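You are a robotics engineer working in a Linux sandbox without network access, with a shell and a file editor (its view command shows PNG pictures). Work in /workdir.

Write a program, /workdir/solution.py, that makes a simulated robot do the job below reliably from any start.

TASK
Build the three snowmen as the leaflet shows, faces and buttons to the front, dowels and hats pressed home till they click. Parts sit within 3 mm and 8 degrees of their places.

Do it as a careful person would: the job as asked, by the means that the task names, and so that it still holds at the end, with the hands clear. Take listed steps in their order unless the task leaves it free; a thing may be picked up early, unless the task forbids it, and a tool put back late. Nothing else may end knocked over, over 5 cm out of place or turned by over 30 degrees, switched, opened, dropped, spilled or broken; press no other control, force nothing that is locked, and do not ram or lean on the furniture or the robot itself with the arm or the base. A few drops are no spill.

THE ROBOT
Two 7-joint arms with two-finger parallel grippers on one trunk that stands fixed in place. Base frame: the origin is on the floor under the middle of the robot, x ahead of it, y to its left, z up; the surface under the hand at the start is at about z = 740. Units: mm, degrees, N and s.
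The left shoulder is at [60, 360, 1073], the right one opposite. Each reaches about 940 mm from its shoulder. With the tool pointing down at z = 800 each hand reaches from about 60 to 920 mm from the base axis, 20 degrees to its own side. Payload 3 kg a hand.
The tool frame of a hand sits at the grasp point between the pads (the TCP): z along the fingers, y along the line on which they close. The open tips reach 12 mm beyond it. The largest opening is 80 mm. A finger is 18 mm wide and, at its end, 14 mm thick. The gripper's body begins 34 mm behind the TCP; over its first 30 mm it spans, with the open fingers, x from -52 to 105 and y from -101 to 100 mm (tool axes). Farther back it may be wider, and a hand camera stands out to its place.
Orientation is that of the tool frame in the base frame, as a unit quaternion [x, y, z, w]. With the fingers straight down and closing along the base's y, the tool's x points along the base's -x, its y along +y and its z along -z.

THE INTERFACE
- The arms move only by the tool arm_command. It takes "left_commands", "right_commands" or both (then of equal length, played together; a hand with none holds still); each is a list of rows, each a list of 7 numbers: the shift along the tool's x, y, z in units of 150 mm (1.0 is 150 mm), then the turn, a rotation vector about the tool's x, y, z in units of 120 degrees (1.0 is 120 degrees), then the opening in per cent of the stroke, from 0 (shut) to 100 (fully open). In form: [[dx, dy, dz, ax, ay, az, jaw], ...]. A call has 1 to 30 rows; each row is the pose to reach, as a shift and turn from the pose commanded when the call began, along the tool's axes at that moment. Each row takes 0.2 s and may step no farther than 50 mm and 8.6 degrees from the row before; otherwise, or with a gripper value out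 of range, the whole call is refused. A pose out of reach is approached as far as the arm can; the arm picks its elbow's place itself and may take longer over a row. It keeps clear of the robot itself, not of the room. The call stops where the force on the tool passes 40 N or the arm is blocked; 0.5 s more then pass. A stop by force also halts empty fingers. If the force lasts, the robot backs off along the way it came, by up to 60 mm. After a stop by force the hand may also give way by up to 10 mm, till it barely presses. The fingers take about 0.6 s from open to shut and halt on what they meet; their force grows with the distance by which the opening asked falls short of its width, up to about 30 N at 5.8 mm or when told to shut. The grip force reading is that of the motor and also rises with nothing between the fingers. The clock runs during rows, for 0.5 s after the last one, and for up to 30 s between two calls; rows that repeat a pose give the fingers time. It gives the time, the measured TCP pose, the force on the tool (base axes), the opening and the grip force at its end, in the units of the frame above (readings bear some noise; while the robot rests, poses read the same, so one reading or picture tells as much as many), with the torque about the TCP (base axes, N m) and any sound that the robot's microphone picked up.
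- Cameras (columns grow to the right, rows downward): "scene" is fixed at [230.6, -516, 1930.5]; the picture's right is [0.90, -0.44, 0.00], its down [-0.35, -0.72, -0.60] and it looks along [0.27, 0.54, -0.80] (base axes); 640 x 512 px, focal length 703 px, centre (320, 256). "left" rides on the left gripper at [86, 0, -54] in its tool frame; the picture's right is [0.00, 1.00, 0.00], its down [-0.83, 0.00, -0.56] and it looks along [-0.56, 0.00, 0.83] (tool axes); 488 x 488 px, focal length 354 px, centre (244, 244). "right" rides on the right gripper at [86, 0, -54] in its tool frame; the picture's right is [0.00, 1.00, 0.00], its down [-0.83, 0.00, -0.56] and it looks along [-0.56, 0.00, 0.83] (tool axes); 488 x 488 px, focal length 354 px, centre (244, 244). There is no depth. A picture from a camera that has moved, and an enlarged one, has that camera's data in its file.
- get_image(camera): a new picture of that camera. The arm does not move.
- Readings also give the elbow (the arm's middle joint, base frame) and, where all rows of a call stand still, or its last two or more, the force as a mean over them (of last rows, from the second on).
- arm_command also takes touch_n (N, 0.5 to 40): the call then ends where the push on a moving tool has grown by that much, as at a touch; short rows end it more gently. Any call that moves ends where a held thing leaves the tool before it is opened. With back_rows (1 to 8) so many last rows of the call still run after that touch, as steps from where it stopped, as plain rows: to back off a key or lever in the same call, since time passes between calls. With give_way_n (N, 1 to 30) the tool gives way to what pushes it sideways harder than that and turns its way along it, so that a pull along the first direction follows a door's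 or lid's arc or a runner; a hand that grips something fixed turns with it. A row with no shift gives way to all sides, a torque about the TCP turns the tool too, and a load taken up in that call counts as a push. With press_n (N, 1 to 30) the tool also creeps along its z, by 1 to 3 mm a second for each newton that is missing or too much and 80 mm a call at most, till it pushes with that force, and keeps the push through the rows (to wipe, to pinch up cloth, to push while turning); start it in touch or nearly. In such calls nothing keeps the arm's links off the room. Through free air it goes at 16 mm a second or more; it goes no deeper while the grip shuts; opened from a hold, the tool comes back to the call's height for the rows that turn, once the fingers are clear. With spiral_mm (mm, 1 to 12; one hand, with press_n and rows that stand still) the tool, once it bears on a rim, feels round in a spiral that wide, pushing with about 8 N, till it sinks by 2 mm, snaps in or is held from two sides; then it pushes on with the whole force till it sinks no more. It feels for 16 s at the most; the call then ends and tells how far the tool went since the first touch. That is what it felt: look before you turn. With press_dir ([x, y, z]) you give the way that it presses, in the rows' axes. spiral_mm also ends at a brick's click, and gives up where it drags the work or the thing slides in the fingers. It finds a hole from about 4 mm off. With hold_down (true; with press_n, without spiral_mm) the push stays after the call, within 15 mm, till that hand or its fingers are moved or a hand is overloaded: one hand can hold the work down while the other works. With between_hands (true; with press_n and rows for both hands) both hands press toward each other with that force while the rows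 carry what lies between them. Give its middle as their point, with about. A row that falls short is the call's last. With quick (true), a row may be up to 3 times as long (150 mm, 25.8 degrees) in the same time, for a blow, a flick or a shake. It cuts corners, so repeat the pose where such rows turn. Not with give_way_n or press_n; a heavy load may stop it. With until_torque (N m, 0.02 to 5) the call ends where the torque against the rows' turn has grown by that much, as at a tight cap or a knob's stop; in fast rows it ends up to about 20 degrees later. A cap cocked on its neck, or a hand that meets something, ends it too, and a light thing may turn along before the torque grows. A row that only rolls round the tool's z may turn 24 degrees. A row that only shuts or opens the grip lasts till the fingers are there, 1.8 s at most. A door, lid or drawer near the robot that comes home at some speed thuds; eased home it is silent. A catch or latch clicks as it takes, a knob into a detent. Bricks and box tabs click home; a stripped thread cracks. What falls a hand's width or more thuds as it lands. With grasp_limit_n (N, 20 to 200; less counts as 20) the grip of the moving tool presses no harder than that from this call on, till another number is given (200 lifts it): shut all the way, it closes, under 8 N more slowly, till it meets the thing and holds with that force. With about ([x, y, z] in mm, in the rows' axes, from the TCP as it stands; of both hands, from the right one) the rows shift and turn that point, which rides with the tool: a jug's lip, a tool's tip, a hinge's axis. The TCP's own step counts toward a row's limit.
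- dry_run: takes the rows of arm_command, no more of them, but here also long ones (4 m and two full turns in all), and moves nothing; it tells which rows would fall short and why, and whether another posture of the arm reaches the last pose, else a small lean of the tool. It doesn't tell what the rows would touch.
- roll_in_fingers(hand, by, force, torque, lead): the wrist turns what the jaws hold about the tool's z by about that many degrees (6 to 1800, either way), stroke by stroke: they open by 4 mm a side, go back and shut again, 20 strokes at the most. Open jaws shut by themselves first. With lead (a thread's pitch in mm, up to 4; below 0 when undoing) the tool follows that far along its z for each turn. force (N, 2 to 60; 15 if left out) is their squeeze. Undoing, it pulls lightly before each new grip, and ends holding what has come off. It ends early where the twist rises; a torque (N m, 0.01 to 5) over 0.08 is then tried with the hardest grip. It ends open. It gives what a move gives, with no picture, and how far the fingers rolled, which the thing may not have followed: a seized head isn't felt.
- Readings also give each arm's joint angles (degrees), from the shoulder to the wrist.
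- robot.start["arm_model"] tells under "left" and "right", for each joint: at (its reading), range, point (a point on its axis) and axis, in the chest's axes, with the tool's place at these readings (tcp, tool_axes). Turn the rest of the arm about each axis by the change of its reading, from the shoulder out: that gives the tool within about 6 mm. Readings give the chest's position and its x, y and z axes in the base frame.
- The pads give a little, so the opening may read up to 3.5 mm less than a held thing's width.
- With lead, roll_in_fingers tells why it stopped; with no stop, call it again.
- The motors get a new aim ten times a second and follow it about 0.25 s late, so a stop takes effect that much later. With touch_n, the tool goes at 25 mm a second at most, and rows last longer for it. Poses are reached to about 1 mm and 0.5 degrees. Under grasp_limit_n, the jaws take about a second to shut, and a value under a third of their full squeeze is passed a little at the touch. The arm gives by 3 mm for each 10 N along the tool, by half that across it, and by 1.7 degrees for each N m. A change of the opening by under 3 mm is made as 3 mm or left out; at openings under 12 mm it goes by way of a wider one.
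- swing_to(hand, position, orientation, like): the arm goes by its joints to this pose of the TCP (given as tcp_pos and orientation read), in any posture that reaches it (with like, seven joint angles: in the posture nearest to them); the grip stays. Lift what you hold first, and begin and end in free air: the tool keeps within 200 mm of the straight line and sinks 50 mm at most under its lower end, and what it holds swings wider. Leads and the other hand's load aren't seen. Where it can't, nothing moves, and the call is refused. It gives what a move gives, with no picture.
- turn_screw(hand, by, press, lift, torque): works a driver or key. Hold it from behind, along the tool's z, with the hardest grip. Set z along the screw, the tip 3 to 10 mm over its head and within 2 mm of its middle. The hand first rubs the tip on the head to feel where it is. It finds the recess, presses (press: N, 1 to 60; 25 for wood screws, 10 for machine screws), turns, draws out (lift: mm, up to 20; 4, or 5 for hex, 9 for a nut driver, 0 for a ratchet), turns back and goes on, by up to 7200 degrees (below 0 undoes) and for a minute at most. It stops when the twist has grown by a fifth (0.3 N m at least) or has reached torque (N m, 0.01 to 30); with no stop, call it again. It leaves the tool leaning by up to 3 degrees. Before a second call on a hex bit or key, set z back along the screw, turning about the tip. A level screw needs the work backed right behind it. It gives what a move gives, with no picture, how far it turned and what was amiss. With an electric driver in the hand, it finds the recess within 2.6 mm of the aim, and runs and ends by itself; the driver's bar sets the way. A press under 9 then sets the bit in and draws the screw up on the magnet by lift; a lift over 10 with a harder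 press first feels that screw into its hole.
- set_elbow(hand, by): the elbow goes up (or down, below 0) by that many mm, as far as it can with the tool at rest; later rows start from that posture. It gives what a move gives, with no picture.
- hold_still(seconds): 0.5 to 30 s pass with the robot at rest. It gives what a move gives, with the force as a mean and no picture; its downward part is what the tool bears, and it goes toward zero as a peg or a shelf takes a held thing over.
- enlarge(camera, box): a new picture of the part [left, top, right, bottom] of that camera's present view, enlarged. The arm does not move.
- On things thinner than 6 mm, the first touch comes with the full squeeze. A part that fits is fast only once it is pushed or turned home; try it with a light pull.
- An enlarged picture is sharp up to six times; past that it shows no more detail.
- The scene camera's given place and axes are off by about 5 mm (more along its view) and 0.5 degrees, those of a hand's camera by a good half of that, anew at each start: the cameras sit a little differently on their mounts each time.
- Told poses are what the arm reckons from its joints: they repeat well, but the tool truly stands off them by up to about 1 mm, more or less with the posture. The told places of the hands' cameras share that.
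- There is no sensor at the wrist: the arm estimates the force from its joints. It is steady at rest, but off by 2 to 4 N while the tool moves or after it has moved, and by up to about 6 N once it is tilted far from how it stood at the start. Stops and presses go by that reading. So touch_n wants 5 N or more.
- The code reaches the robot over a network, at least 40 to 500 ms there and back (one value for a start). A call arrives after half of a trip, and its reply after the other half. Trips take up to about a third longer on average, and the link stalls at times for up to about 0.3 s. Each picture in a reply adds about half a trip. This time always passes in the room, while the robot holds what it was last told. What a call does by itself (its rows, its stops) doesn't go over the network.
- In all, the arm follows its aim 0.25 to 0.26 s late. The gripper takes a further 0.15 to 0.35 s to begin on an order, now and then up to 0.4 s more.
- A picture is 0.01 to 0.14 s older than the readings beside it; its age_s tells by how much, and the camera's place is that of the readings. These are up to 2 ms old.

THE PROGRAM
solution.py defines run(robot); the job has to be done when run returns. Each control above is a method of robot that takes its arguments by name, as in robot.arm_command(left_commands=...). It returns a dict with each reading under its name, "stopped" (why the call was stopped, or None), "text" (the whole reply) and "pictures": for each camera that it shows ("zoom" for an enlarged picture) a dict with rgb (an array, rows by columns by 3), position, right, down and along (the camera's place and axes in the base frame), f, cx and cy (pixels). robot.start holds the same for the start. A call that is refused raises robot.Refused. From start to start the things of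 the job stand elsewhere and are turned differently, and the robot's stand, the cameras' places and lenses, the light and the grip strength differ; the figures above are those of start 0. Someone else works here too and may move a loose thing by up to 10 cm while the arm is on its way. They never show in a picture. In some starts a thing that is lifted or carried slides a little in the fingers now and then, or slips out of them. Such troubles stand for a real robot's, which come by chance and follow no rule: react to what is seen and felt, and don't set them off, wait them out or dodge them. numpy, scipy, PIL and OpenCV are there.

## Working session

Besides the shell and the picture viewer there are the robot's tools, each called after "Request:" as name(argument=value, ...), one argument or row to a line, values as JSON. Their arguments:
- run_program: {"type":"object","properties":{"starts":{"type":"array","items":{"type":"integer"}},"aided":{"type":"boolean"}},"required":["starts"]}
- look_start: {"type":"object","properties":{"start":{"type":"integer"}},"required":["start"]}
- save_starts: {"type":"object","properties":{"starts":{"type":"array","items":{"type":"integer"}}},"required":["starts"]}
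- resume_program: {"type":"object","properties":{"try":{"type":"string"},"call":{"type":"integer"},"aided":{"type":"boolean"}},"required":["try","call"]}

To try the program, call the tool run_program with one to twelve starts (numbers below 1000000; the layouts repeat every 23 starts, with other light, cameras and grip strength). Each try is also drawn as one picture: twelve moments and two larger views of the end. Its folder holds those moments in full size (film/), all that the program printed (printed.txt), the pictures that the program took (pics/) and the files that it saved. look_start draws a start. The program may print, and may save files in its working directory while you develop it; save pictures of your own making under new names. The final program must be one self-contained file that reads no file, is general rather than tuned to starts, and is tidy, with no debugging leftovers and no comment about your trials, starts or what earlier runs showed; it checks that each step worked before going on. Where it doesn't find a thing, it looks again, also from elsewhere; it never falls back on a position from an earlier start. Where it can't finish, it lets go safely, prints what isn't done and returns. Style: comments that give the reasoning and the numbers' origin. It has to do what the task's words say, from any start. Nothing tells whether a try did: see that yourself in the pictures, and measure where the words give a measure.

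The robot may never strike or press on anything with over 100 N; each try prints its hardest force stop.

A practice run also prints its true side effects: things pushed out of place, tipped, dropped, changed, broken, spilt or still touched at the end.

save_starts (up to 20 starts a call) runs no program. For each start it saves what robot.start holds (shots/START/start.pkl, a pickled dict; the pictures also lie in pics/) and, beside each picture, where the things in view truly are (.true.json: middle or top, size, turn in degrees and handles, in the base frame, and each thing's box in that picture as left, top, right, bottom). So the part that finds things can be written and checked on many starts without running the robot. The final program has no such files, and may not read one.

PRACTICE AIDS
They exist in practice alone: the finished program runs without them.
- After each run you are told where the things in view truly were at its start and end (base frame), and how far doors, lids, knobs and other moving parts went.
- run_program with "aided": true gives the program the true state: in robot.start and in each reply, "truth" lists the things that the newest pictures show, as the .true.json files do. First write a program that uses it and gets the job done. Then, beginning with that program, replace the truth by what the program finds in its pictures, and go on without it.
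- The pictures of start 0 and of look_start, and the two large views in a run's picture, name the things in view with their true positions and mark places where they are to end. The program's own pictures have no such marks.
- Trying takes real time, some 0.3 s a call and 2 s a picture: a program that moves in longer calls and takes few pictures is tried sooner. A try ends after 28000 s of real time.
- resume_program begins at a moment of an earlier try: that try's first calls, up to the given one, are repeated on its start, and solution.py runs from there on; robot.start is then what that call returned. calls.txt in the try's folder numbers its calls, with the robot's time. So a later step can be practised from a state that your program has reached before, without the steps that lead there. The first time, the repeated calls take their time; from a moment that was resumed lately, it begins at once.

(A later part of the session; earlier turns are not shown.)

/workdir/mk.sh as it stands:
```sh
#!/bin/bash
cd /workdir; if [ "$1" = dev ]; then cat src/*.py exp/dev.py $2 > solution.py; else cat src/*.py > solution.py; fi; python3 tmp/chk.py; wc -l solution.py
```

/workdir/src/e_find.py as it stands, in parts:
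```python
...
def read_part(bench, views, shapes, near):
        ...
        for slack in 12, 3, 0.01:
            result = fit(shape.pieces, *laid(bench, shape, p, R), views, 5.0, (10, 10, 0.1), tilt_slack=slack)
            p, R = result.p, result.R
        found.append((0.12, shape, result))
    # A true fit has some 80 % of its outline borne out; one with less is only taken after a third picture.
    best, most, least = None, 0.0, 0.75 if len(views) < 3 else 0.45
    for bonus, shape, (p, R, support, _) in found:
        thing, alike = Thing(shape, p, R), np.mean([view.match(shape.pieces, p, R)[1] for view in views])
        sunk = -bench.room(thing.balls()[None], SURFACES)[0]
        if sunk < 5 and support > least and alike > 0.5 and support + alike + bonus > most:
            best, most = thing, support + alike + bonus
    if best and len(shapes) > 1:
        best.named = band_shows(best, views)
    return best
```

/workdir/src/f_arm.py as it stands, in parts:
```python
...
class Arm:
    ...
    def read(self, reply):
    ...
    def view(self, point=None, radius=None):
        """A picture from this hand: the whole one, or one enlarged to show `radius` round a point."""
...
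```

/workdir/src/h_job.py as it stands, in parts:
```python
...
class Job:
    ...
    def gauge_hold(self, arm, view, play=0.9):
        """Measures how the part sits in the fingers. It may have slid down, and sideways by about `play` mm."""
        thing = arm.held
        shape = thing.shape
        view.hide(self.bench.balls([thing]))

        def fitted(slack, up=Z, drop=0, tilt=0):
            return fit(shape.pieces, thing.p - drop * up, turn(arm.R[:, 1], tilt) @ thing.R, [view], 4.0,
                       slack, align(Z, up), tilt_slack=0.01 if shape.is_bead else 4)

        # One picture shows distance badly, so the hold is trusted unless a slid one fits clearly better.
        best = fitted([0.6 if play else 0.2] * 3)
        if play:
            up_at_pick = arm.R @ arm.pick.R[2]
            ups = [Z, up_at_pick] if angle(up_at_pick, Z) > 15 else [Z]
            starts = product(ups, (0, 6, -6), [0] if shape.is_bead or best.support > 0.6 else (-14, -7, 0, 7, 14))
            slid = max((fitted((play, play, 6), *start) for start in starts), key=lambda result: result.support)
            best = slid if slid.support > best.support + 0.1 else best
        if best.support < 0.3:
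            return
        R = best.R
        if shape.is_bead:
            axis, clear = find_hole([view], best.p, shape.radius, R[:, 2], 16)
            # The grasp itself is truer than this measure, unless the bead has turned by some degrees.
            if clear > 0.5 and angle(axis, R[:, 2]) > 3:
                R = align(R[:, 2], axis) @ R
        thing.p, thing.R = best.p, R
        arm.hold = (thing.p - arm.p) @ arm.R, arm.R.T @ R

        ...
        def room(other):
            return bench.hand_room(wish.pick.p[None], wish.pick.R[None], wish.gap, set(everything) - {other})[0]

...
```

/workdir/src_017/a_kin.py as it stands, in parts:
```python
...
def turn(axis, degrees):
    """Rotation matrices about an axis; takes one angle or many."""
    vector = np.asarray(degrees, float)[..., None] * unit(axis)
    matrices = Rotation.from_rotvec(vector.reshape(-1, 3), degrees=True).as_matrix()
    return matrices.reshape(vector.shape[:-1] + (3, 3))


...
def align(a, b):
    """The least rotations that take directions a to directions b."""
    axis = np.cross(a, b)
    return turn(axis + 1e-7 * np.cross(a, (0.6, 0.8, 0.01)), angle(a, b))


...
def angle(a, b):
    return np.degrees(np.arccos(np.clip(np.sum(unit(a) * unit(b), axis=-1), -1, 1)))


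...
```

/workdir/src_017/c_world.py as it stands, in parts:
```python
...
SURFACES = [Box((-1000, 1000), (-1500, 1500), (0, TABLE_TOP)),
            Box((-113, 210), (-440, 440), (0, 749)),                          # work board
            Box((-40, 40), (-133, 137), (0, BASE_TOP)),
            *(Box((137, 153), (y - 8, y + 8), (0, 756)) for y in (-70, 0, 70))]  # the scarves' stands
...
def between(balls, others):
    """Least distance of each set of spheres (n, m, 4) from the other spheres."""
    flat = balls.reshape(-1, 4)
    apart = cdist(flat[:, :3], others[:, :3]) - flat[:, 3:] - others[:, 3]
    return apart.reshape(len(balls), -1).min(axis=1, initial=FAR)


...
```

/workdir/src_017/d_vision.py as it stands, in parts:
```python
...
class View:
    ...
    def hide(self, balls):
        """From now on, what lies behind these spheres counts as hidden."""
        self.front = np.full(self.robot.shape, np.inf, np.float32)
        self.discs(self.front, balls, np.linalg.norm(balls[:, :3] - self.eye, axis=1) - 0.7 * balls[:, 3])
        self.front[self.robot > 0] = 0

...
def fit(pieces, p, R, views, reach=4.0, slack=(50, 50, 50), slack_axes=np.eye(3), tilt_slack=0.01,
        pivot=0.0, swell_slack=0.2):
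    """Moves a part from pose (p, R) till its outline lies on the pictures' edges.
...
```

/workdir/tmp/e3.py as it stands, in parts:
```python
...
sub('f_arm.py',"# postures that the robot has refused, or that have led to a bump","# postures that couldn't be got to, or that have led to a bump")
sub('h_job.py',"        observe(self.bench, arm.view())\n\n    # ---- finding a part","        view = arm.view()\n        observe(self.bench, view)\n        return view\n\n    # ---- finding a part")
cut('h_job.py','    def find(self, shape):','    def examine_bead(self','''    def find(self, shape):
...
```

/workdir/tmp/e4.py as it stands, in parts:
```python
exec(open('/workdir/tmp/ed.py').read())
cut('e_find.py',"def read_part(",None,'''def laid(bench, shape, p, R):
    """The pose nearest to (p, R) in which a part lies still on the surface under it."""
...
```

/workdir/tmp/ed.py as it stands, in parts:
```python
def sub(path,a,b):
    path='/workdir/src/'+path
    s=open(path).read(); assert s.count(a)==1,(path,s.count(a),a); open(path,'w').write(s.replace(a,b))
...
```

```bash
cd /workdir; cat > tmp/e1.py <<'E'
exec(open('/workdir/tmp/ed.py').read())
sub('e_find.py',"""        sunk = -bench.room(thing.balls()[None], SURFACES)[0]
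        if sunk < 5 and support > least and alike > 0.5 and support + alike + bonus > most:
""","""        # It can neither be sunk into the table nor hang in the air.
        balls = thing.balls()[None]
        rests = bench.room(balls, SURFACES)[0] > -5 and min(bench.room(balls)[0], between(balls, bench.balls())[0]) < 2
        if rests and support > least and alike > 0.5 and support + alike + bonus > most:
""")
E
python3 tmp/e1.py; (time python3 tmp/t45.py 017 hat,scarf,dowel q) 2>&1 | grep -v "T None None" | tail -40
```

```text
46 85 red dowel [ 262. -387.  748.] n2 None T [ 217. -350.  761.] 103
46 100 red dowel [ 265. -390.  747.] n2 red dowel err [ 1.3  2.2 -4.6] tilt 103/103 0.9s 0
46 155 red dowel [ 264. -388.  745.] n2 red dowel err [ 1.5  0.3 -2.8] tilt 102/103 0.9s 0
46 224 red dowel [-161. -260.  744.] n2 None T [-220. -276.  744.] 90
46 274 green dowel [ 215. -293.  760.] n3 None T [  33. -185.  753.] 90
46 291 green dowel [  58. -140.  760.] n2 None T [  33. -185.  753.] 90
46 364 red dowel [  21. -345.  760.] n3 None T [-258. -340.  744.] 90
46 390 red dowel [-203. -316.  760.] n2 red dowel err [ 0.4 -0.1  2.3] tilt 91/90 0.9s 0
48 102 blue dowel [ 118. -210.  760.] n3 None T [  91. -161.  753.] 90
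55 583 green scarf [149. -67. 760.] n2 green scarf err [-0.8 -2.4 -1.8] tilt 41/40 0.3s 0
56 63 red dowel [197. -94. 760.] n2 red dowel err [ 0.1 -0.1  2.3] tilt 90/90 0.9s 0
56 729 red hat [  74. -137.  760.] n2 None T [  84. -139.  765.] 104
65 77 green dowel [  -6. -306.  760.] n2 None T [  48. -303.  753.] 90
66 776 green hat [  14. -194.  766.] n2 None T [  15. -194.  761.] 0
113 [0.74 1.89 5.27]

real	1m58.944s
user	1m58.756s
sys	0m0.447s
```

```bash
cd /workdir; for s in 46 50 55; do echo == $s; grep -n "dowel" runs/017_*$s/dev.txt | grep -v survey | head -3 >/dev/null; grep -c "does not go in" runs/017_*$s/dev.txt; done; grep -c "does not go in" runs/01[57]*/dev.txt; grep -h TROUBLE runs/015*/dev.txt | sed 's/.*\] t[0-9]* //' | sort | uniq -c | sort -rn; cat runs/015*/printed.txt | sort | uniq -c | sort -rn | head -30
```

```text
== 46
0
== 50
1
== 55
0
runs/015_start24/dev.txt:0
runs/015_start29/dev.txt:0
runs/015_start30/dev.txt:0
runs/015_start31/dev.txt:0
runs/015_start34/dev.txt:0
runs/015_start35/dev.txt:0
runs/015_start36/dev.txt:0
runs/015_start37/dev.txt:0
runs/015_start38/dev.txt:0
runs/015_start39/dev.txt:0
runs/015_start40/dev.txt:0
runs/015_start44/dev.txt:0
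runs/017_start46/dev.txt:0
runs/017_start48/dev.txt:0
runs/017_start49/dev.txt:0
runs/017_start50/dev.txt:1
runs/017_start51/dev.txt:0
runs/017_start53/dev.txt:0
runs/017_start55/dev.txt:0
runs/017_start56/dev.txt:0
runs/017_start60/dev.txt:0
runs/017_start64/dev.txt:0
runs/017_start65/dev.txt:0
runs/017_start66/dev.txt:0
      8 lift TROUBLE it did not come up with the hand
      5 set_down TROUBLE it cannot be put there as it is held
      5 approach TROUBLE it cannot be put there as it is held
      4 approach TROUBLE stopped (left hand): the held thing left the tool; the commanded pose is now the measured one
      3 sight_guide TROUBLE its socket is not to be seen
      3 enter TROUBLE stopped (left hand): the held thing left the tool; the commanded pose is now the measured one
      3 enter TROUBLE its socket is not to be seen
      3 enter TROUBLE it has slipped out
      3 approach TROUBLE it has slipped out
      1 set_down TROUBLE stopped (left hand): the held thing left the tool; the commanded pose is now the measured one
      1 grasp TROUBLE the fingers did not close on it
      1 grasp TROUBLE something is in the way of the fingers
      1 grasp TROUBLE it is no longer where it was
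     12 All three snowmen are built.
      7 The blue hat: the snowman leans
      5 The green hat: the snowman leans
      4 The red hat: the snowman leans
      3 While setting down the red dowel: it cannot be put there as it is held
      3 The red dowel: its socket is not to be seen
      3 The green scarf: it did not come up with the hand
      2 The red scarf: it has slipped out
      2 The red scarf: it did not come up with the hand
      1 While setting down the red scarf: it cannot be put there as it is held
      1 While setting down the green scarf: it cannot be put there as it is held
      1 The red ball: it has slipped out
      1 The green scarf: stopped (left hand): the held thing left the tool; the commanded pose is now the measured one
      1 The green head: stopped (left hand): the held thing left the tool; the commanded pose is now the measured one
      1 The green head: something is in the way of the fingers
      1 The green head: it did not come up with the hand
      1 The green belly: it did not come up with the hand
      1 The blue scarf: the fingers did not close on it
      1 The blue scarf: it did not come up with the hand
      1 The blue head: stopped (left hand): the held thing left the tool; the commanded pose is now the measured one
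      1 The blue belly: stopped (left hand): the held thing left the tool; the commanded pose is now the measured one
      1 The blue belly: it sits 0.0 mm high and 180 degrees turned
      1 The blue belly: it is no longer where it was
```

```bash
cd /workdir; cat > tmp/e1.py <<'E'
exec(open('/workdir/tmp/ed.py').read())
sub('h_job.py',"""        view.hide(self.bench.balls([thing]))

        def fitted(slack, up=Z, drop=0, tilt=0):
            return fit(shape.pieces, thing.p - drop * up, turn(arm.R[:, 1], tilt) @ thing.R, [view], 4.0,
                       slack, align(Z, up), tilt_slack=0.01 if shape.is_bead else 4)
""","""        view.hide(self.bench.balls([thing]))
        # A bead's outline doesn't tell its tilt; that of a dowel seen from its end tells little, as the tip hides it.
        end_on = shape.kind == 'dowel' and angle(view.eye - thing.p, thing.R[:, 2]) < 25
        tilt_slack = 0.01 if shape.is_bead else 1 if end_on else 4

        def fitted(slack, up=Z, drop=0, tilt=0):
            return fit(shape.pieces, thing.p - drop * up, turn(arm.R[:, 1], tilt) @ thing.R, [view], 4.0,
                       slack, align(Z, up), tilt_slack)
""")
E
python3 tmp/e1.py; ./mk.sh dev; rm -rf src_018; cp -r src src_018
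```

```text
unused: ['time'] ['misses', 'clearness', 'new', 'fitted']
2280 solution.py
```

Request:
run_program(
  starts=[69,70,71,72,73,74,75,76,77,78,79,80],
  aided=true,
)

```text
start 69: the program ran to its end; ended at 1075 s after 638 calls; force stops 0; side effects: none; picture: runs/018_start69/film.png
truly, at the start (base frame, mm): red buttoned ball middle [660.0, 556.0, 774.0], turned -52.0 degrees; red buttoned belly middle [511.0, 280.0, 769.0], turned 79.0 degrees; red scarf ring middle [745.0, 176.0, 760.0], turned -90.0 degrees; red cheeked head middle [634.0, 403.0, 765.0], turned 162.0 degrees; green buttoned ball middle [526.0, 444.0, 770.0], turned -106.0 degrees; green buttoned belly middle [762.0, 634.0, 757.0], turned 167.0 degrees; green scarf ring middle [745.0, 106.0, 760.0], turned -90.0 degrees; green cheeked head middle [636.0, 662.0, 754.0], turned -156.0 degrees; blue buttoned ball middle [681.0, 326.0, 767.0], turned -167.0 degrees; blue buttoned belly middle [704.0, 382.0, 764.0], turned -13.0 degrees; blue scarf ring middle [745.0, 246.0, 760.0], turned -90.0 degrees; blue cheeked head middle [551.0, 378.0, 761.0], turned -53.0 degrees; red tipped dowel middle [745.0, -144.0, 830.0], turned -90.0 degrees; red banded hat middle [615.0, -184.0, 762.0], turned -90.0 degrees; green tipped dowel middle [745.0, -204.0, 822.0], turned -90.0 degrees; green banded hat middle [595.0, -34.0, 761.0], turned -90.0 degrees
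truly, at the end (base frame, mm): red buttoned ball middle [601.0, 261.0, 794.0], turned -91.0 degrees; red buttoned belly middle [601.0, 261.0, 839.0], turned -90.0 degrees; red scarf ring middle [601.0, 261.0, 863.0], turned -60.0 degrees; red cheeked head middle [595.0, 261.0, 883.0], turned -92.0 degrees; green buttoned ball middle [600.0, 170.0, 790.0], turned -92.0 degrees; green buttoned belly middle [600.0, 171.0, 828.0], turned -91.0 degrees; green scarf ring middle [600.0, 172.0, 850.0], turned -60.0 degrees; green cheeked head middle [594.0, 171.0, 868.0], turned -90.0 degrees; blue buttoned ball middle [600.0, 88.0, 787.0], turned -90.0 degrees; blue buttoned belly middle [600.0, 88.0, 819.0], turned -90.0 degrees; blue scarf ring middle [600.0, 88.0, 837.0], turned -100.0 degrees; blue cheeked head middle [594.0, 88.0, 854.0], turned -91.0 degrees; red banded hat middle [600.0, 261.0, 913.0], turned -99.0 degrees; green banded hat middle [599.0, 172.0, 894.0], turned -63.0 degrees; blue tipped dowel middle [600.0, 88.0, 815.0], turned -61.0 degrees; blue banded hat middle [600.0, 88.0, 877.0], turned -61.0 degrees
The green hat: the snowman leans
All three snowmen are built.

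start 70: the program ran to its end; ended at 1192 s after 807 calls; force stops 0; side effects: none; picture: runs/018_start70/film.png
truly, at the start (base frame, mm): red buttoned ball middle [687.0, 602.0, 774.0], turned -178.0 degrees; red buttoned belly middle [562.0, 341.0, 769.0], turned -139.0 degrees; red scarf ring middle [795.0, 176.0, 760.0], turned -90.0 degrees; red cheeked head middle [705.0, 404.0, 765.0], turned 87.0 degrees; green buttoned ball middle [462.0, 476.0, 761.0], turned 109.0 degrees; green buttoned belly middle [775.0, 560.0, 766.0], turned -59.0 degrees; green scarf ring middle [795.0, 106.0, 760.0], turned -90.0 degrees; green cheeked head middle [881.0, 394.0, 753.0], turned 95.0 degrees; blue buttoned ball middle [756.0, 324.0, 767.0], turned 3.0 degrees; blue buttoned belly middle [818.0, 452.0, 764.0], turned 109.0 degrees; blue scarf ring middle [795.0, 246.0, 760.0], turned -90.0 degrees; blue cheeked head middle [539.0, 562.0, 761.0], turned -99.0 degrees; red tipped dowel middle [795.0, -144.0, 830.0], turned -90.0 degrees; red banded hat middle [665.0, -184.0, 762.0], turned -90.0 degrees; green tipped dowel middle [795.0, -204.0, 822.0], turned -90.0 degrees; green banded hat middle [645.0, -34.0, 761.0], turned -90.0 degrees
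truly, at the end (base frame, mm): red buttoned ball middle [649.0, 261.0, 794.0], turned -91.0 degrees; red buttoned belly middle [649.0, 261.0, 839.0], turned -90.0 degrees; red scarf ring middle [649.0, 262.0, 863.0], turned -116.0 degrees; red cheeked head middle [644.0, 262.0, 883.0], turned -90.0 degrees; green buttoned ball middle [650.0, 171.0, 790.0], turned -90.0 degrees; green buttoned belly middle [650.0, 171.0, 828.0], turned -91.0 degrees; green scarf ring middle [649.0, 171.0, 850.0], turned -56.0 degrees; green cheeked head middle [644.0, 171.0, 868.0], turned -91.0 degrees; blue buttoned ball middle [650.0, 88.0, 787.0], turned -91.0 degrees; blue buttoned belly middle [650.0, 88.0, 819.0], turned -90.0 degrees; blue scarf ring middle [650.0, 88.0, 837.0], turned -114.0 degrees; blue cheeked head middle [645.0, 88.0, 854.0], turned -90.0 degrees; red banded hat middle [649.0, 262.0, 913.0], turned -44.0 degrees; green banded hat middle [649.0, 172.0, 894.0], turned -37.0 degrees; blue tipped dowel middle [650.0, 88.0, 815.0], turned -54.0 degrees; blue banded hat middle [650.0, 87.0, 876.0], turned -83.0 degrees
The green ball: it is no longer where it was
The red scarf: the fingers did not close on it
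The blue scarf: stopped (left hand): the held thing left the tool; the commanded pose is now the measured one
The red hat: the snowman leans
The green hat: the snowman leans
The blue head: it sits 0.0 mm high and 180 degrees turned
All three snowmen are built.

start 71: the program ran to its end; ended at 972 s after 603 calls; force stops 0; side effects: none; picture: runs/018_start71/film.png
truly, at the start (base frame, mm): red buttoned ball middle [752.0, 328.0, 774.0], turned 127.0 degrees; red buttoned belly middle [537.0, 358.0, 769.0], turned -150.0 degrees; red scarf ring middle [745.0, 176.0, 760.0], turned -90.0 degrees; red cheeked head middle [775.0, 429.0, 765.0], turned -44.0 degrees; green buttoned ball middle [491.0, 550.0, 770.0], turned -79.0 degrees; green buttoned belly middle [775.0, 536.0, 766.0], turned 34.0 degrees; green scarf ring middle [745.0, 106.0, 760.0], turned -90.0 degrees; green cheeked head middle [770.0, 592.0, 763.0], turned -90.0 degrees; blue buttoned ball middle [686.0, 644.0, 758.0], turned -17.0 degrees; blue buttoned belly middle [639.0, 459.0, 764.0], turned -26.0 degrees; blue scarf ring middle [745.0, 246.0, 760.0], turned -90.0 degrees; blue cheeked head middle [606.0, 381.0, 761.0], turned -53.0 degrees; red tipped dowel middle [745.0, -144.0, 830.0], turned -90.0 degrees; red banded hat middle [597.0, -168.0, 762.0], turned 179.0 degrees; green tipped dowel middle [745.0, -204.0, 822.0], turned -90.0 degrees; green banded hat middle [595.0, -34.0, 761.0], turned -90.0 degrees
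truly, at the end (base frame, mm): red buttoned ball middle [600.0, 262.0, 794.0], turned -92.0 degrees; red buttoned belly middle [600.0, 262.0, 839.0], turned -90.0 degrees; red scarf ring middle [599.0, 262.0, 863.0], turned -47.0 degrees; red cheeked head middle [594.0, 262.0, 883.0], turned -89.0 degrees; green buttoned ball middle [600.0, 171.0, 790.0], turned -90.0 degrees; green buttoned belly middle [600.0, 172.0, 828.0], turned -89.0 degrees; green scarf ring middle [600.0, 171.0, 850.0], turned -66.0 degrees; green cheeked head middle [595.0, 171.0, 868.0], turned -90.0 degrees; blue buttoned ball middle [601.0, 89.0, 787.0], turned -90.0 degrees; blue buttoned belly middle [600.0, 88.0, 819.0], turned -89.0 degrees; blue scarf ring middle [601.0, 88.0, 837.0], turned -93.0 degrees; blue cheeked head middle [595.0, 89.0, 854.0], turned -89.0 degrees; red banded hat middle [600.0, 262.0, 913.0], turned 178.0 degrees; green tipped dowel middle [600.0, 171.0, 823.0], turned -66.0 degrees; green banded hat middle [600.0, 172.0, 894.0], turned -43.0 degrees; blue banded hat middle [602.0, 89.0, 877.0], turned 110.0 degrees
The green belly: stopped (left hand): the held thing left the tool; the commanded pose is now the measured one
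The red hat: the snowman leans
All three snowmen are built.

start 72: the program ran to its end; ended at 1790 s after 1051 calls; force stops 0; side effects: none; picture: runs/018_start72/film.png
truly, at the start (base frame, mm): red buttoned ball middle [770.0, 456.0, 774.0], turned -77.0 degrees; red buttoned belly middle [422.0, 260.0, 760.0], turned -85.0 degrees; red scarf ring middle [745.0, 126.0, 760.0], turned -90.0 degrees; red cheeked head middle [712.0, 594.0, 756.0], turned 159.0 degrees; green buttoned ball middle [497.0, 152.0, 770.0], turned 23.0 degrees; green buttoned belly middle [627.0, 406.0, 766.0], turned -168.0 degrees; green scarf ring middle [745.0, 56.0, 760.0], turned -90.0 degrees; green cheeked head middle [686.0, 302.0, 763.0], turned -50.0 degrees; blue buttoned ball middle [769.0, 285.0, 767.0], turned -172.0 degrees; blue buttoned belly middle [769.0, 390.0, 764.0], turned -168.0 degrees; blue scarf ring middle [745.0, 196.0, 760.0], turned -90.0 degrees; blue cheeked head middle [532.0, 343.0, 761.0], turned -109.0 degrees; red tipped dowel middle [745.0, -194.0, 830.0], turned -90.0 degrees; red banded hat middle [615.0, -234.0, 762.0], turned -90.0 degrees; green tipped dowel middle [745.0, -254.0, 822.0], turned -90.0 degrees; green banded hat middle [575.0, -105.0, 761.0], turned 140.0 degrees
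truly, at the end (base frame, mm): red buttoned ball middle [601.0, 211.0, 794.0], turned -90.0 degrees; red buttoned belly middle [600.0, 210.0, 839.0], turned -91.0 degrees; red scarf ring middle [601.0, 210.0, 863.0], turned -124.0 degrees; red cheeked head middle [595.0, 211.0, 883.0], turned -90.0 degrees; green buttoned ball middle [601.0, 121.0, 790.0], turned -90.0 degrees; green buttoned belly middle [601.0, 121.0, 828.0], turned -91.0 degrees; green scarf ring middle [600.0, 121.0, 850.0], turned -55.0 degrees; green cheeked head middle [595.0, 121.0, 868.0], turned -90.0 degrees; blue buttoned ball middle [601.0, 38.0, 787.0], turned -90.0 degrees; blue buttoned belly middle [600.0, 38.0, 819.0], turned -90.0 degrees; blue scarf ring middle [600.0, 38.0, 837.0], turned -111.0 degrees; blue cheeked head middle [595.0, 38.0, 854.0], turned -91.0 degrees; red banded hat middle [600.0, 211.0, 913.0], turned -16.0 degrees; green tipped dowel middle [600.0, 121.0, 823.0], turned -50.0 degrees; green banded hat middle [539.0, -196.0, 761.0], turned 32.0 degrees; blue tipped dowel middle [600.0, 38.0, 816.0], turned -57.0 degrees
The red hat: the snowman leans
The green hat: its dowel is not to be seen
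The green hat: its dowel is not to be seen
While looking for the green hat: no place for the camera
The green hat is not to be found.
The blue hat: its dowel is not to be seen
While looking for the blue hat: no free way for the arm
While looking for the blue hat: no place for the camera
The blue hat is not to be found.
The green hat: it is no longer where it was
While looking for the green hat: no place for the camera
The green hat is not to be found.
While looking for the blue hat: no free way for the arm
While looking for the blue hat: no free way for the arm
While looking for the blue hat: no place for the camera
The blue hat is not to be found.
Not done: green hat, blue hat

start 73: the program ran to its end; ended at 1158 s after 695 calls; force stops 0; side effects: none; picture: runs/018_start73/film.png
truly, at the start (base frame, mm): red buttoned ball middle [744.0, 545.0, 774.0], turned 101.0 degrees; red buttoned belly middle [615.0, 438.0, 769.0], turned -17.0 degrees; red scarf ring middle [795.0, 126.0, 760.0], turned -90.0 degrees; red cheeked head middle [782.0, 344.0, 765.0], turned 105.0 degrees; green buttoned ball middle [539.0, 503.0, 770.0], turned 137.0 degrees; green buttoned belly middle [826.0, 513.0, 766.0], turned 160.0 degrees; green scarf ring middle [795.0, 56.0, 760.0], turned -90.0 degrees; green cheeked head middle [693.0, 350.0, 763.0], turned 62.0 degrees; blue buttoned ball middle [884.0, 349.0, 758.0], turned -75.0 degrees; blue buttoned belly middle [710.0, 421.0, 764.0], turned -52.0 degrees; blue scarf ring middle [795.0, 196.0, 760.0], turned -90.0 degrees; blue cheeked head middle [581.0, 367.0, 761.0], turned -168.0 degrees; red tipped dowel middle [795.0, -194.0, 830.0], turned -90.0 degrees; red banded hat middle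 [665.0, -234.0, 762.0], turned -90.0 degrees; green tipped dowel middle [795.0, -254.0, 822.0], turned -90.0 degrees; green banded hat middle [645.0, -84.0, 761.0], turned -90.0 degrees
truly, at the end (base frame, mm): red buttoned ball middle [651.0, 210.0, 794.0], turned -91.0 degrees; green buttoned ball middle [650.0, 121.0, 790.0], turned -90.0 degrees; green buttoned belly middle [650.0, 120.0, 828.0], turned -90.0 degrees; green scarf ring middle [651.0, 121.0, 850.0], turned -115.0 degrees; green cheeked head middle [646.0, 120.0, 868.0], turned -90.0 degrees; blue buttoned ball middle [651.0, 38.0, 787.0], turned -90.0 degrees; blue buttoned belly middle [651.0, 37.0, 819.0], turned -89.0 degrees; blue scarf ring middle [651.0, 38.0, 837.0], turned -95.0 degrees; blue cheeked head middle [645.0, 38.0, 854.0], turned -89.0 degrees; red banded hat middle [650.0, 211.0, 913.0], turned -26.0 degrees; green banded hat middle [651.0, 121.0, 894.0], turned -52.0 degrees; blue banded hat middle [651.0, 38.0, 877.0], turned -87.0 degrees; stock room door middle [685.0, -668.0, 999.0], turned to 92.0 degrees (shut 0.0, open 100.0)
truly, parts that move: stock room door turns from 0 (shut) to 100 (open) degrees: 92 at the start, 92 to 92 on the way, 92 at the end
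The green ball: it sits 0.0 mm high and 9 degrees turned
The blue ball: it sits 0.0 mm high and 8 degrees turned
The red hat: the snowman leans
The blue hat: the snowman leans
All three snowmen are built.

start 74: the program ran to its end; ended at 1471 s after 798 calls; force stops 0; side effects: none; picture: runs/018_start74/film.png
truly, at the start (base frame, mm): red buttoned ball middle [684.0, 644.0, 765.0], turned 71.0 degrees; red buttoned belly middle [560.0, 343.0, 769.0], turned 173.0 degrees; red scarf ring middle [795.0, 176.0, 760.0], turned -90.0 degrees; red cheeked head middle [723.0, 537.0, 765.0], turned -114.0 degrees; green buttoned ball middle [612.0, 545.0, 770.0], turned -91.0 degrees; green buttoned belly middle [778.0, 391.0, 766.0], turned 0.0 degrees; green scarf ring middle [795.0, 106.0, 760.0], turned -90.0 degrees; green cheeked head middle [753.0, 452.0, 763.0], turned -139.0 degrees; blue buttoned ball middle [844.0, 383.0, 767.0], turned -102.0 degrees; blue scarf ring middle [795.0, 246.0, 760.0], turned -90.0 degrees; blue cheeked head middle [548.0, 445.0, 761.0], turned -62.0 degrees; red tipped dowel middle [795.0, -144.0, 830.0], turned -90.0 degrees; red banded hat middle [665.0, -184.0, 762.0], turned -90.0 degrees; green tipped dowel middle [795.0, -204.0, 822.0], turned -90.0 degrees; green banded hat middle [645.0, -34.0, 761.0], turned -90.0 degrees; blue tipped dowel middle [795.0, -84.0, 814.0], turned -90.0 degrees
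truly, at the end (base frame, mm): red buttoned ball middle [650.0, 261.0, 794.0], turned -89.0 degrees; red buttoned belly middle [650.0, 261.0, 839.0], turned -90.0 degrees; red scarf ring middle [650.0, 261.0, 863.0], turned -119.0 degrees; red cheeked head middle [644.0, 261.0, 883.0], turned -89.0 degrees; green buttoned ball middle [650.0, 171.0, 790.0], turned -89.0 degrees; green buttoned belly middle [650.0, 171.0, 828.0], turned -90.0 degrees; green scarf ring middle [650.0, 171.0, 850.0], turned -22.0 degrees; green cheeked head middle [645.0, 171.0, 868.0], turned -90.0 degrees; blue buttoned ball middle [650.0, 88.0, 787.0], turned -91.0 degrees; blue buttoned belly middle [651.0, 88.0, 819.0], turned -86.0 degrees; blue scarf ring middle [651.0, 88.0, 837.0], turned -119.0 degrees; blue cheeked head middle [646.0, 88.0, 854.0], turned -89.0 degrees; red banded hat middle [650.0, 261.0, 913.0], turned 27.0 degrees; green banded hat middle [650.0, 172.0, 894.0], turned -32.0 degrees; blue banded hat middle [651.0, 88.0, 877.0], turned -86.0 degrees; stock room door lever middle [397.0, -608.0, 1021.0], turned to -0.0 degrees (shut 0.0, open 40.0)
truly, parts that move: stock room door lever turns from 0 (shut) to 40 (open) degrees: -0 at the start, -0 to -0 on the way, -0 at the end
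The green dowel: it did not come up with the hand
The green dowel: it does not go in
While setting down the green dowel: it cannot be put there as it is held
The blue ball: stopped (left hand): the held thing left the tool; the commanded pose is now the measured one
The green scarf: stopped (left hand): the held thing left the tool; the commanded pose is now the measured one
The green scarf: it did not come up with the hand
The red hat: the snowman leans
The green hat: the snowman leans
All three snowmen are built.

start 75: the program ran to its end; ended at 1308 s after 770 calls; force stops 0; side effects: none; picture: runs/018_start75/film.png
truly, at the start (base frame, mm): red buttoned ball middle [715.0, 568.0, 774.0], turned 139.0 degrees; red buttoned belly middle [537.0, 463.0, 769.0], turned 114.0 degrees; red scarf ring middle [795.0, 226.0, 760.0], turned -90.0 degrees; red cheeked head middle [825.0, 511.0, 765.0], turned 29.0 degrees; green buttoned ball middle [537.0, 301.0, 770.0], turned 138.0 degrees; green buttoned belly middle [668.0, 687.0, 757.0], turned 102.0 degrees; green scarf ring middle [795.0, 156.0, 760.0], turned -90.0 degrees; green cheeked head middle [888.0, 410.0, 754.0], turned 148.0 degrees; blue buttoned ball middle [806.0, 693.0, 758.0], turned 67.0 degrees; blue buttoned belly middle [797.0, 433.0, 764.0], turned 127.0 degrees; blue scarf ring middle [795.0, 296.0, 760.0], turned -90.0 degrees; blue cheeked head middle [638.0, 524.0, 761.0], turned -129.0 degrees; red tipped dowel middle [795.0, -94.0, 830.0], turned -90.0 degrees; red banded hat middle [665.0, -134.0, 762.0], turned -90.0 degrees; green tipped dowel middle [795.0, -154.0, 822.0], turned -90.0 degrees; green banded hat middle [645.0, 16.0, 761.0], turned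 -90.0 degrees
truly, at the end (base frame, mm): red buttoned ball middle [650.0, 310.0, 794.0], turned -91.0 degrees; red buttoned belly middle [650.0, 310.0, 839.0], turned -91.0 degrees; red scarf ring middle [651.0, 310.0, 863.0], turned -112.0 degrees; red cheeked head middle [645.0, 310.0, 883.0], turned -90.0 degrees; green buttoned ball middle [650.0, 220.0, 790.0], turned -90.0 degrees; green buttoned belly middle [650.0, 220.0, 828.0], turned -90.0 degrees; green scarf ring middle [649.0, 219.0, 850.0], turned -63.0 degrees; green cheeked head middle [644.0, 219.0, 868.0], turned -89.0 degrees; blue buttoned ball middle [650.0, 137.0, 787.0], turned -90.0 degrees; blue buttoned belly middle [650.0, 137.0, 819.0], turned -91.0 degrees; blue scarf ring middle [650.0, 137.0, 837.0], turned -103.0 degrees; blue cheeked head middle [644.0, 137.0, 854.0], turned -91.0 degrees; red banded hat middle [651.0, 311.0, 913.0], turned 9.0 degrees; green banded hat middle [650.0, 219.0, 894.0], turned -10.0 degrees; blue banded hat middle [650.0, 137.0, 877.0], turned -55.0 degrees; stock room door middle [685.0, -568.0, 999.0], turned to 92.0 degrees (shut 0.0, open 100.0)
truly, parts that move: stock room door turns from 0 (shut) to 100 (open) degrees: 92 at the start, 92 to 92 on the way, 92 at the end
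The green ball: it sits 0.0 mm high and 7 degrees turned
The green head: stopped (left hand): the held thing left the tool; the commanded pose is now the measured one
The green hat: the snowman leans
The blue hat: the snowman leans
All three snowmen are built.

start 76: the program ran to its end; ended at 1252 s after 676 calls; force stops 0; side effects: none; picture: runs/018_start76/film.png
truly, at the start (base frame, mm): red buttoned ball middle [663.0, 616.0, 774.0], turned -153.0 degrees; red buttoned belly middle [568.0, 279.0, 769.0], turned 115.0 degrees; red scarf ring middle [795.0, 226.0, 760.0], turned -90.0 degrees; red cheeked head middle [679.0, 420.0, 765.0], turned -72.0 degrees; green buttoned ball middle [568.0, 493.0, 770.0], turned 28.0 degrees; green buttoned belly middle [724.0, 515.0, 766.0], turned 160.0 degrees; green scarf ring middle [795.0, 156.0, 760.0], turned -90.0 degrees; green cheeked head middle [751.0, 701.0, 754.0], turned -41.0 degrees; blue buttoned ball middle [850.0, 434.0, 767.0], turned 93.0 degrees; blue buttoned belly middle [836.0, 693.0, 755.0], turned -150.0 degrees; blue scarf ring middle [795.0, 296.0, 760.0], turned -90.0 degrees; blue cheeked head middle [540.0, 564.0, 761.0], turned 6.0 degrees; red tipped dowel middle [795.0, -94.0, 830.0], turned -90.0 degrees; red banded hat middle [665.0, -134.0, 762.0], turned -90.0 degrees; green tipped dowel middle [795.0, -154.0, 822.0], turned -90.0 degrees; green banded hat middle [649.0, 3.0, 761.0], turned -54.0 degrees
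truly, at the end (base frame, mm): red buttoned ball middle [650.0, 310.0, 794.0], turned -90.0 degrees; red buttoned belly middle [650.0, 310.0, 839.0], turned -90.0 degrees; red scarf ring middle [650.0, 310.0, 863.0], turned -47.0 degrees; red cheeked head middle [645.0, 310.0, 883.0], turned -89.0 degrees; green buttoned ball middle [650.0, 220.0, 790.0], turned -90.0 degrees; green buttoned belly middle [650.0, 221.0, 828.0], turned -92.0 degrees; green scarf ring middle [650.0, 220.0, 850.0], turned -58.0 degrees; green cheeked head middle [644.0, 220.0, 868.0], turned -90.0 degrees; blue buttoned ball middle [650.0, 137.0, 787.0], turned -90.0 degrees; blue buttoned belly middle [650.0, 138.0, 819.0], turned -90.0 degrees; blue scarf ring middle [650.0, 138.0, 837.0], turned -96.0 degrees; blue cheeked head middle [645.0, 138.0, 854.0], turned -90.0 degrees; red banded hat middle [650.0, 310.0, 913.0], turned 13.0 degrees; green banded hat middle [650.0, 220.0, 894.0], turned -25.0 degrees; blue banded hat middle [650.0, 139.0, 877.0], turned -57.0 degrees; stock room door middle [685.0, -568.0, 999.0], turned to 92.0 degrees (shut 0.0, open 100.0)
truly, parts that move: stock room door turns from 0 (shut) to 100 (open) degrees: 92 at the start, 92 to 92 on the way, 92 at the end
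The red hat: the snowman leans
The green hat: the snowman leans
The blue hat: the snowman leans
All three snowmen are built.

start 77: the program ran to its end; ended at 1263 s after 826 calls; force stops 0; side effects: none; picture: runs/018_start77/film.png
truly, at the start (base frame, mm): red buttoned ball middle [660.0, 408.0, 774.0], turned 28.0 degrees; red buttoned belly middle [503.0, 300.0, 769.0], turned 75.0 degrees; red scarf ring middle [745.0, 126.0, 760.0], turned -90.0 degrees; red cheeked head middle [629.0, 588.0, 756.0], turned -59.0 degrees; green buttoned ball middle [520.0, 219.0, 770.0], turned -170.0 degrees; green buttoned belly middle [701.0, 598.0, 757.0], turned -111.0 degrees; green scarf ring middle [745.0, 56.0, 760.0], turned -90.0 degrees; green cheeked head middle [656.0, 332.0, 763.0], turned -45.0 degrees; blue buttoned ball middle [763.0, 444.0, 767.0], turned 90.0 degrees; blue buttoned belly middle [719.0, 269.0, 764.0], turned 141.0 degrees; blue scarf ring middle [745.0, 196.0, 760.0], turned -90.0 degrees; blue cheeked head middle [448.0, 418.0, 751.0], turned -138.0 degrees; red tipped dowel middle [745.0, -194.0, 830.0], turned -90.0 degrees; red banded hat middle [615.0, -234.0, 762.0], turned -90.0 degrees; green tipped dowel middle [745.0, -254.0, 822.0], turned -90.0 degrees; green banded hat middle [595.0, -84.0, 761.0], turned -90.0 degrees
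truly, at the end (base frame, mm): red buttoned ball middle [600.0, 211.0, 794.0], turned -90.0 degrees; red buttoned belly middle [600.0, 211.0, 839.0], turned -90.0 degrees; red scarf ring middle [600.0, 211.0, 863.0], turned -120.0 degrees; red cheeked head middle [594.0, 210.0, 883.0], turned -90.0 degrees; green buttoned ball middle [600.0, 121.0, 790.0], turned -91.0 degrees; green buttoned belly middle [600.0, 121.0, 828.0], turned -90.0 degrees; green scarf ring middle [600.0, 121.0, 850.0], turned -54.0 degrees; green cheeked head middle [595.0, 121.0, 868.0], turned -89.0 degrees; blue buttoned ball middle [601.0, 37.0, 787.0], turned -89.0 degrees; blue buttoned belly middle [601.0, 38.0, 819.0], turned -89.0 degrees; blue scarf ring middle [600.0, 37.0, 837.0], turned -110.0 degrees; blue cheeked head middle [595.0, 38.0, 854.0], turned -90.0 degrees; red banded hat middle [599.0, 211.0, 913.0], turned -11.0 degrees; green banded hat middle [599.0, 121.0, 894.0], turned -62.0 degrees; blue banded hat middle [600.0, 38.0, 877.0], turned -87.0 degrees; stock room door lever middle [347.0, -658.0, 1021.0], turned to -0.0 degrees (shut 0.0, open 40.0)
truly, parts that move: stock room door lever turns from 0 (shut) to 40 (open) degrees: -0 at the start, -0 to -0 on the way, -0 at the end
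While looking for the green ball: no free way for the arm
The green ball: it sits 0.0 mm high and 8 degrees turned
The red head: stopped (left hand): the held thing left the tool; the commanded pose is now the measured one
The blue head: stopped (left hand): the held thing left the tool; the commanded pose is now the measured one
The red hat: the snowman leans
The blue hat: the snowman leans
All three snowmen are built.

start 78: the program ran to its end; ended at 1430 s after 722 calls; force stops 0; side effects: none; picture: runs/018_start78/film.png
truly, at the start (base frame, mm): red buttoned ball middle [700.0, 443.0, 774.0], turned -138.0 degrees; red buttoned belly middle [495.0, 131.0, 760.0], turned -137.0 degrees; red scarf ring middle [795.0, 126.0, 760.0], turned -90.0 degrees; red cheeked head middle [687.0, 345.0, 765.0], turned 175.0 degrees; green buttoned ball middle [545.0, 224.0, 770.0], turned 46.0 degrees; green buttoned belly middle [830.0, 539.0, 766.0], turned 50.0 degrees; green scarf ring middle [795.0, 56.0, 760.0], turned -90.0 degrees; green cheeked head middle [792.0, 613.0, 754.0], turned -127.0 degrees; blue buttoned ball middle [781.0, 343.0, 767.0], turned 54.0 degrees; blue buttoned belly middle [783.0, 407.0, 764.0], turned 85.0 degrees; blue scarf ring middle [795.0, 196.0, 760.0], turned -90.0 degrees; blue cheeked head middle [563.0, 494.0, 761.0], turned -53.0 degrees; red tipped dowel middle [795.0, -194.0, 830.0], turned -90.0 degrees; red banded hat middle [645.0, -220.0, 762.0], turned 42.0 degrees; green tipped dowel middle [795.0, -254.0, 822.0], turned -90.0 degrees; green banded hat middle [645.0, -84.0, 761.0], turned -90.0 degrees
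truly, at the end (base frame, mm): red buttoned ball middle [649.0, 211.0, 794.0], turned -89.0 degrees; red buttoned belly middle [649.0, 211.0, 839.0], turned -89.0 degrees; red scarf ring middle [649.0, 211.0, 863.0], turned -125.0 degrees; red cheeked head middle [644.0, 211.0, 883.0], turned -90.0 degrees; green buttoned ball middle [650.0, 121.0, 790.0], turned -90.0 degrees; green buttoned belly middle [650.0, 121.0, 828.0], turned -90.0 degrees; green scarf ring middle [650.0, 121.0, 850.0], turned -69.0 degrees; green cheeked head middle [644.0, 121.0, 868.0], turned -90.0 degrees; blue buttoned ball middle [650.0, 38.0, 787.0], turned -90.0 degrees; blue buttoned belly middle [650.0, 39.0, 819.0], turned -88.0 degrees; blue scarf ring middle [650.0, 39.0, 837.0], turned -112.0 degrees; blue cheeked head middle [645.0, 38.0, 854.0], turned -89.0 degrees; red banded hat middle [650.0, 211.0, 913.0], turned 110.0 degrees; green banded hat middle [650.0, 121.0, 894.0], turned -54.0 degrees; blue tipped dowel middle [650.0, 38.0, 815.0], turned -80.0 degrees; blue banded hat middle [650.0, 39.0, 877.0], turned -32.0 degrees
The green hat: the snowman leans
All three snowmen are built.

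start 79: the program ran to its end; ended at 7 s after 6 calls; force stops 0; side effects: hall door leaf is still touched; picture: runs/018_start79/film.png
truly, at the start (base frame, mm): red buttoned ball middle [717.0, 504.0, 774.0], turned -3.0 degrees; red buttoned belly middle [550.0, 362.0, 769.0], turned 102.0 degrees; red scarf ring middle [795.0, 176.0, 760.0], turned -90.0 degrees; red cheeked head middle [829.0, 648.0, 756.0], turned 72.0 degrees; green buttoned ball middle [546.0, 231.0, 770.0], turned -9.0 degrees; green buttoned belly middle [810.0, 525.0, 766.0], turned 38.0 degrees; green scarf ring middle [795.0, 106.0, 760.0], turned -90.0 degrees; green cheeked head middle [735.0, 393.0, 763.0], turned 20.0 degrees; blue buttoned ball middle [800.0, 386.0, 767.0], turned -136.0 degrees; blue buttoned belly middle [674.0, 647.0, 755.0], turned 5.0 degrees; blue scarf ring middle [795.0, 246.0, 760.0], turned -90.0 degrees; blue cheeked head middle [658.0, 361.0, 761.0], turned 170.0 degrees; red tipped dowel middle [795.0, -144.0, 830.0], turned -90.0 degrees; red banded hat middle [665.0, -184.0, 762.0], turned -90.0 degrees; green tipped dowel middle [795.0, -204.0, 822.0], turned -90.0 degrees; green banded hat middle [645.0, -56.0, 761.0], turned 151.0 degrees
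truly, at the end (base frame, mm): red buttoned ball middle [717.0, 504.0, 774.0], turned -3.0 degrees; red buttoned belly middle [550.0, 362.0, 769.0], turned 102.0 degrees; red scarf ring middle [795.0, 176.0, 760.0], turned -90.0 degrees; red cheeked head middle [829.0, 648.0, 756.0], turned 72.0 degrees; green buttoned ball middle [546.0, 231.0, 770.0], turned -9.0 degrees; green buttoned belly middle [810.0, 525.0, 766.0], turned 38.0 degrees; green scarf ring middle [795.0, 106.0, 760.0], turned -90.0 degrees; green cheeked head middle [735.0, 393.0, 763.0], turned 20.0 degrees; blue buttoned ball middle [800.0, 386.0, 767.0], turned -136.0 degrees; blue buttoned belly middle [674.0, 647.0, 755.0], turned 5.0 degrees; blue scarf ring middle [795.0, 246.0, 760.0], turned -90.0 degrees; blue cheeked head middle [658.0, 361.0, 761.0], turned 170.0 degrees; green banded hat middle [645.0, -56.0, 761.0], turned 151.0 degrees; stock room door middle [686.0, -578.0, 999.0], turned to 97.9 degrees (shut 0.0, open 100.0); plinth middle [650.0, 176.0, 759.0], turned -90.0 degrees; bead board middle [695.0, 176.0, 756.0], turned -90.0 degrees
truly, parts that move: stock room door turns from 0 (shut) to 100 (open) degrees: 97.9 at the start, 97.9 to 97.9 on the way, 97.9 at the end
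Stopped: the left camera does not see the rings well enough
Not done: red dowel, green dowel, blue dowel, red ball, green ball, blue ball, red belly, green belly, blue belly, red scarf, green scarf, blue scarf, red head, green head, blue head, red hat, green hat, blue hat

start 80: the program ran to its end; ended at 1068 s after 677 calls; force stops 0; side effects: none; picture: runs/018_start80/film.png
truly, at the start (base frame, mm): red buttoned ball middle [610.0, 592.0, 765.0], turned 171.0 degrees; red buttoned belly middle [587.0, 398.0, 769.0], turned 98.0 degrees; red scarf ring middle [745.0, 126.0, 760.0], turned -90.0 degrees; red cheeked head middle [746.0, 417.0, 765.0], turned -50.0 degrees; green buttoned ball middle [499.0, 318.0, 770.0], turned 86.0 degrees; green buttoned belly middle [678.0, 319.0, 766.0], turned -40.0 degrees; green scarf ring middle [745.0, 56.0, 760.0], turned -90.0 degrees; green cheeked head middle [661.0, 418.0, 763.0], turned 9.0 degrees; blue buttoned ball middle [797.0, 335.0, 767.0], turned 29.0 degrees; blue buttoned belly middle [709.0, 627.0, 756.0], turned 53.0 degrees; blue scarf ring middle [745.0, 196.0, 760.0], turned -90.0 degrees; blue cheeked head middle [541.0, 508.0, 761.0], turned 5.0 degrees; red tipped dowel middle [745.0, -194.0, 830.0], turned -90.0 degrees; red banded hat middle [615.0, -234.0, 762.0], turned -90.0 degrees; green tipped dowel middle [745.0, -254.0, 822.0], turned -90.0 degrees; green banded hat middle [581.0, -90.0, 761.0], turned 115.0 degrees
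truly, at the end (base frame, mm): red buttoned ball middle [601.0, 211.0, 794.0], turned -90.0 degrees; red buttoned belly middle [600.0, 211.0, 839.0], turned -89.0 degrees; red scarf ring middle [600.0, 211.0, 863.0], turned -118.0 degrees; red cheeked head middle [595.0, 212.0, 883.0], turned -90.0 degrees; green buttoned ball middle [601.0, 121.0, 790.0], turned -90.0 degrees; green buttoned belly middle [601.0, 122.0, 828.0], turned -90.0 degrees; green scarf ring middle [601.0, 122.0, 850.0], turned -56.0 degrees; green cheeked head middle [596.0, 122.0, 868.0], turned -90.0 degrees; blue buttoned ball middle [601.0, 38.0, 787.0], turned -90.0 degrees; blue buttoned belly middle [601.0, 38.0, 819.0], turned -89.0 degrees; blue scarf ring middle [601.0, 38.0, 837.0], turned -107.0 degrees; blue cheeked head middle [595.0, 38.0, 854.0], turned -89.0 degrees; red banded hat middle [600.0, 211.0, 913.0], turned -11.0 degrees; green banded hat middle [601.0, 121.0, 894.0], turned 141.0 degrees; blue banded hat middle [600.0, 38.0, 877.0], turned -77.0 degrees; stock room door middle [635.0, -668.0, 999.0], turned to 92.0 degrees (shut 0.0, open 100.0)
truly, parts that move: stock room door turns from 0 (shut) to 100 (open) degrees: 92 at the start, 92 to 92 on the way, 92 at the end
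The blue hat: the snowman leans
The green hat: the snowman leans
All three snowmen are built.
```

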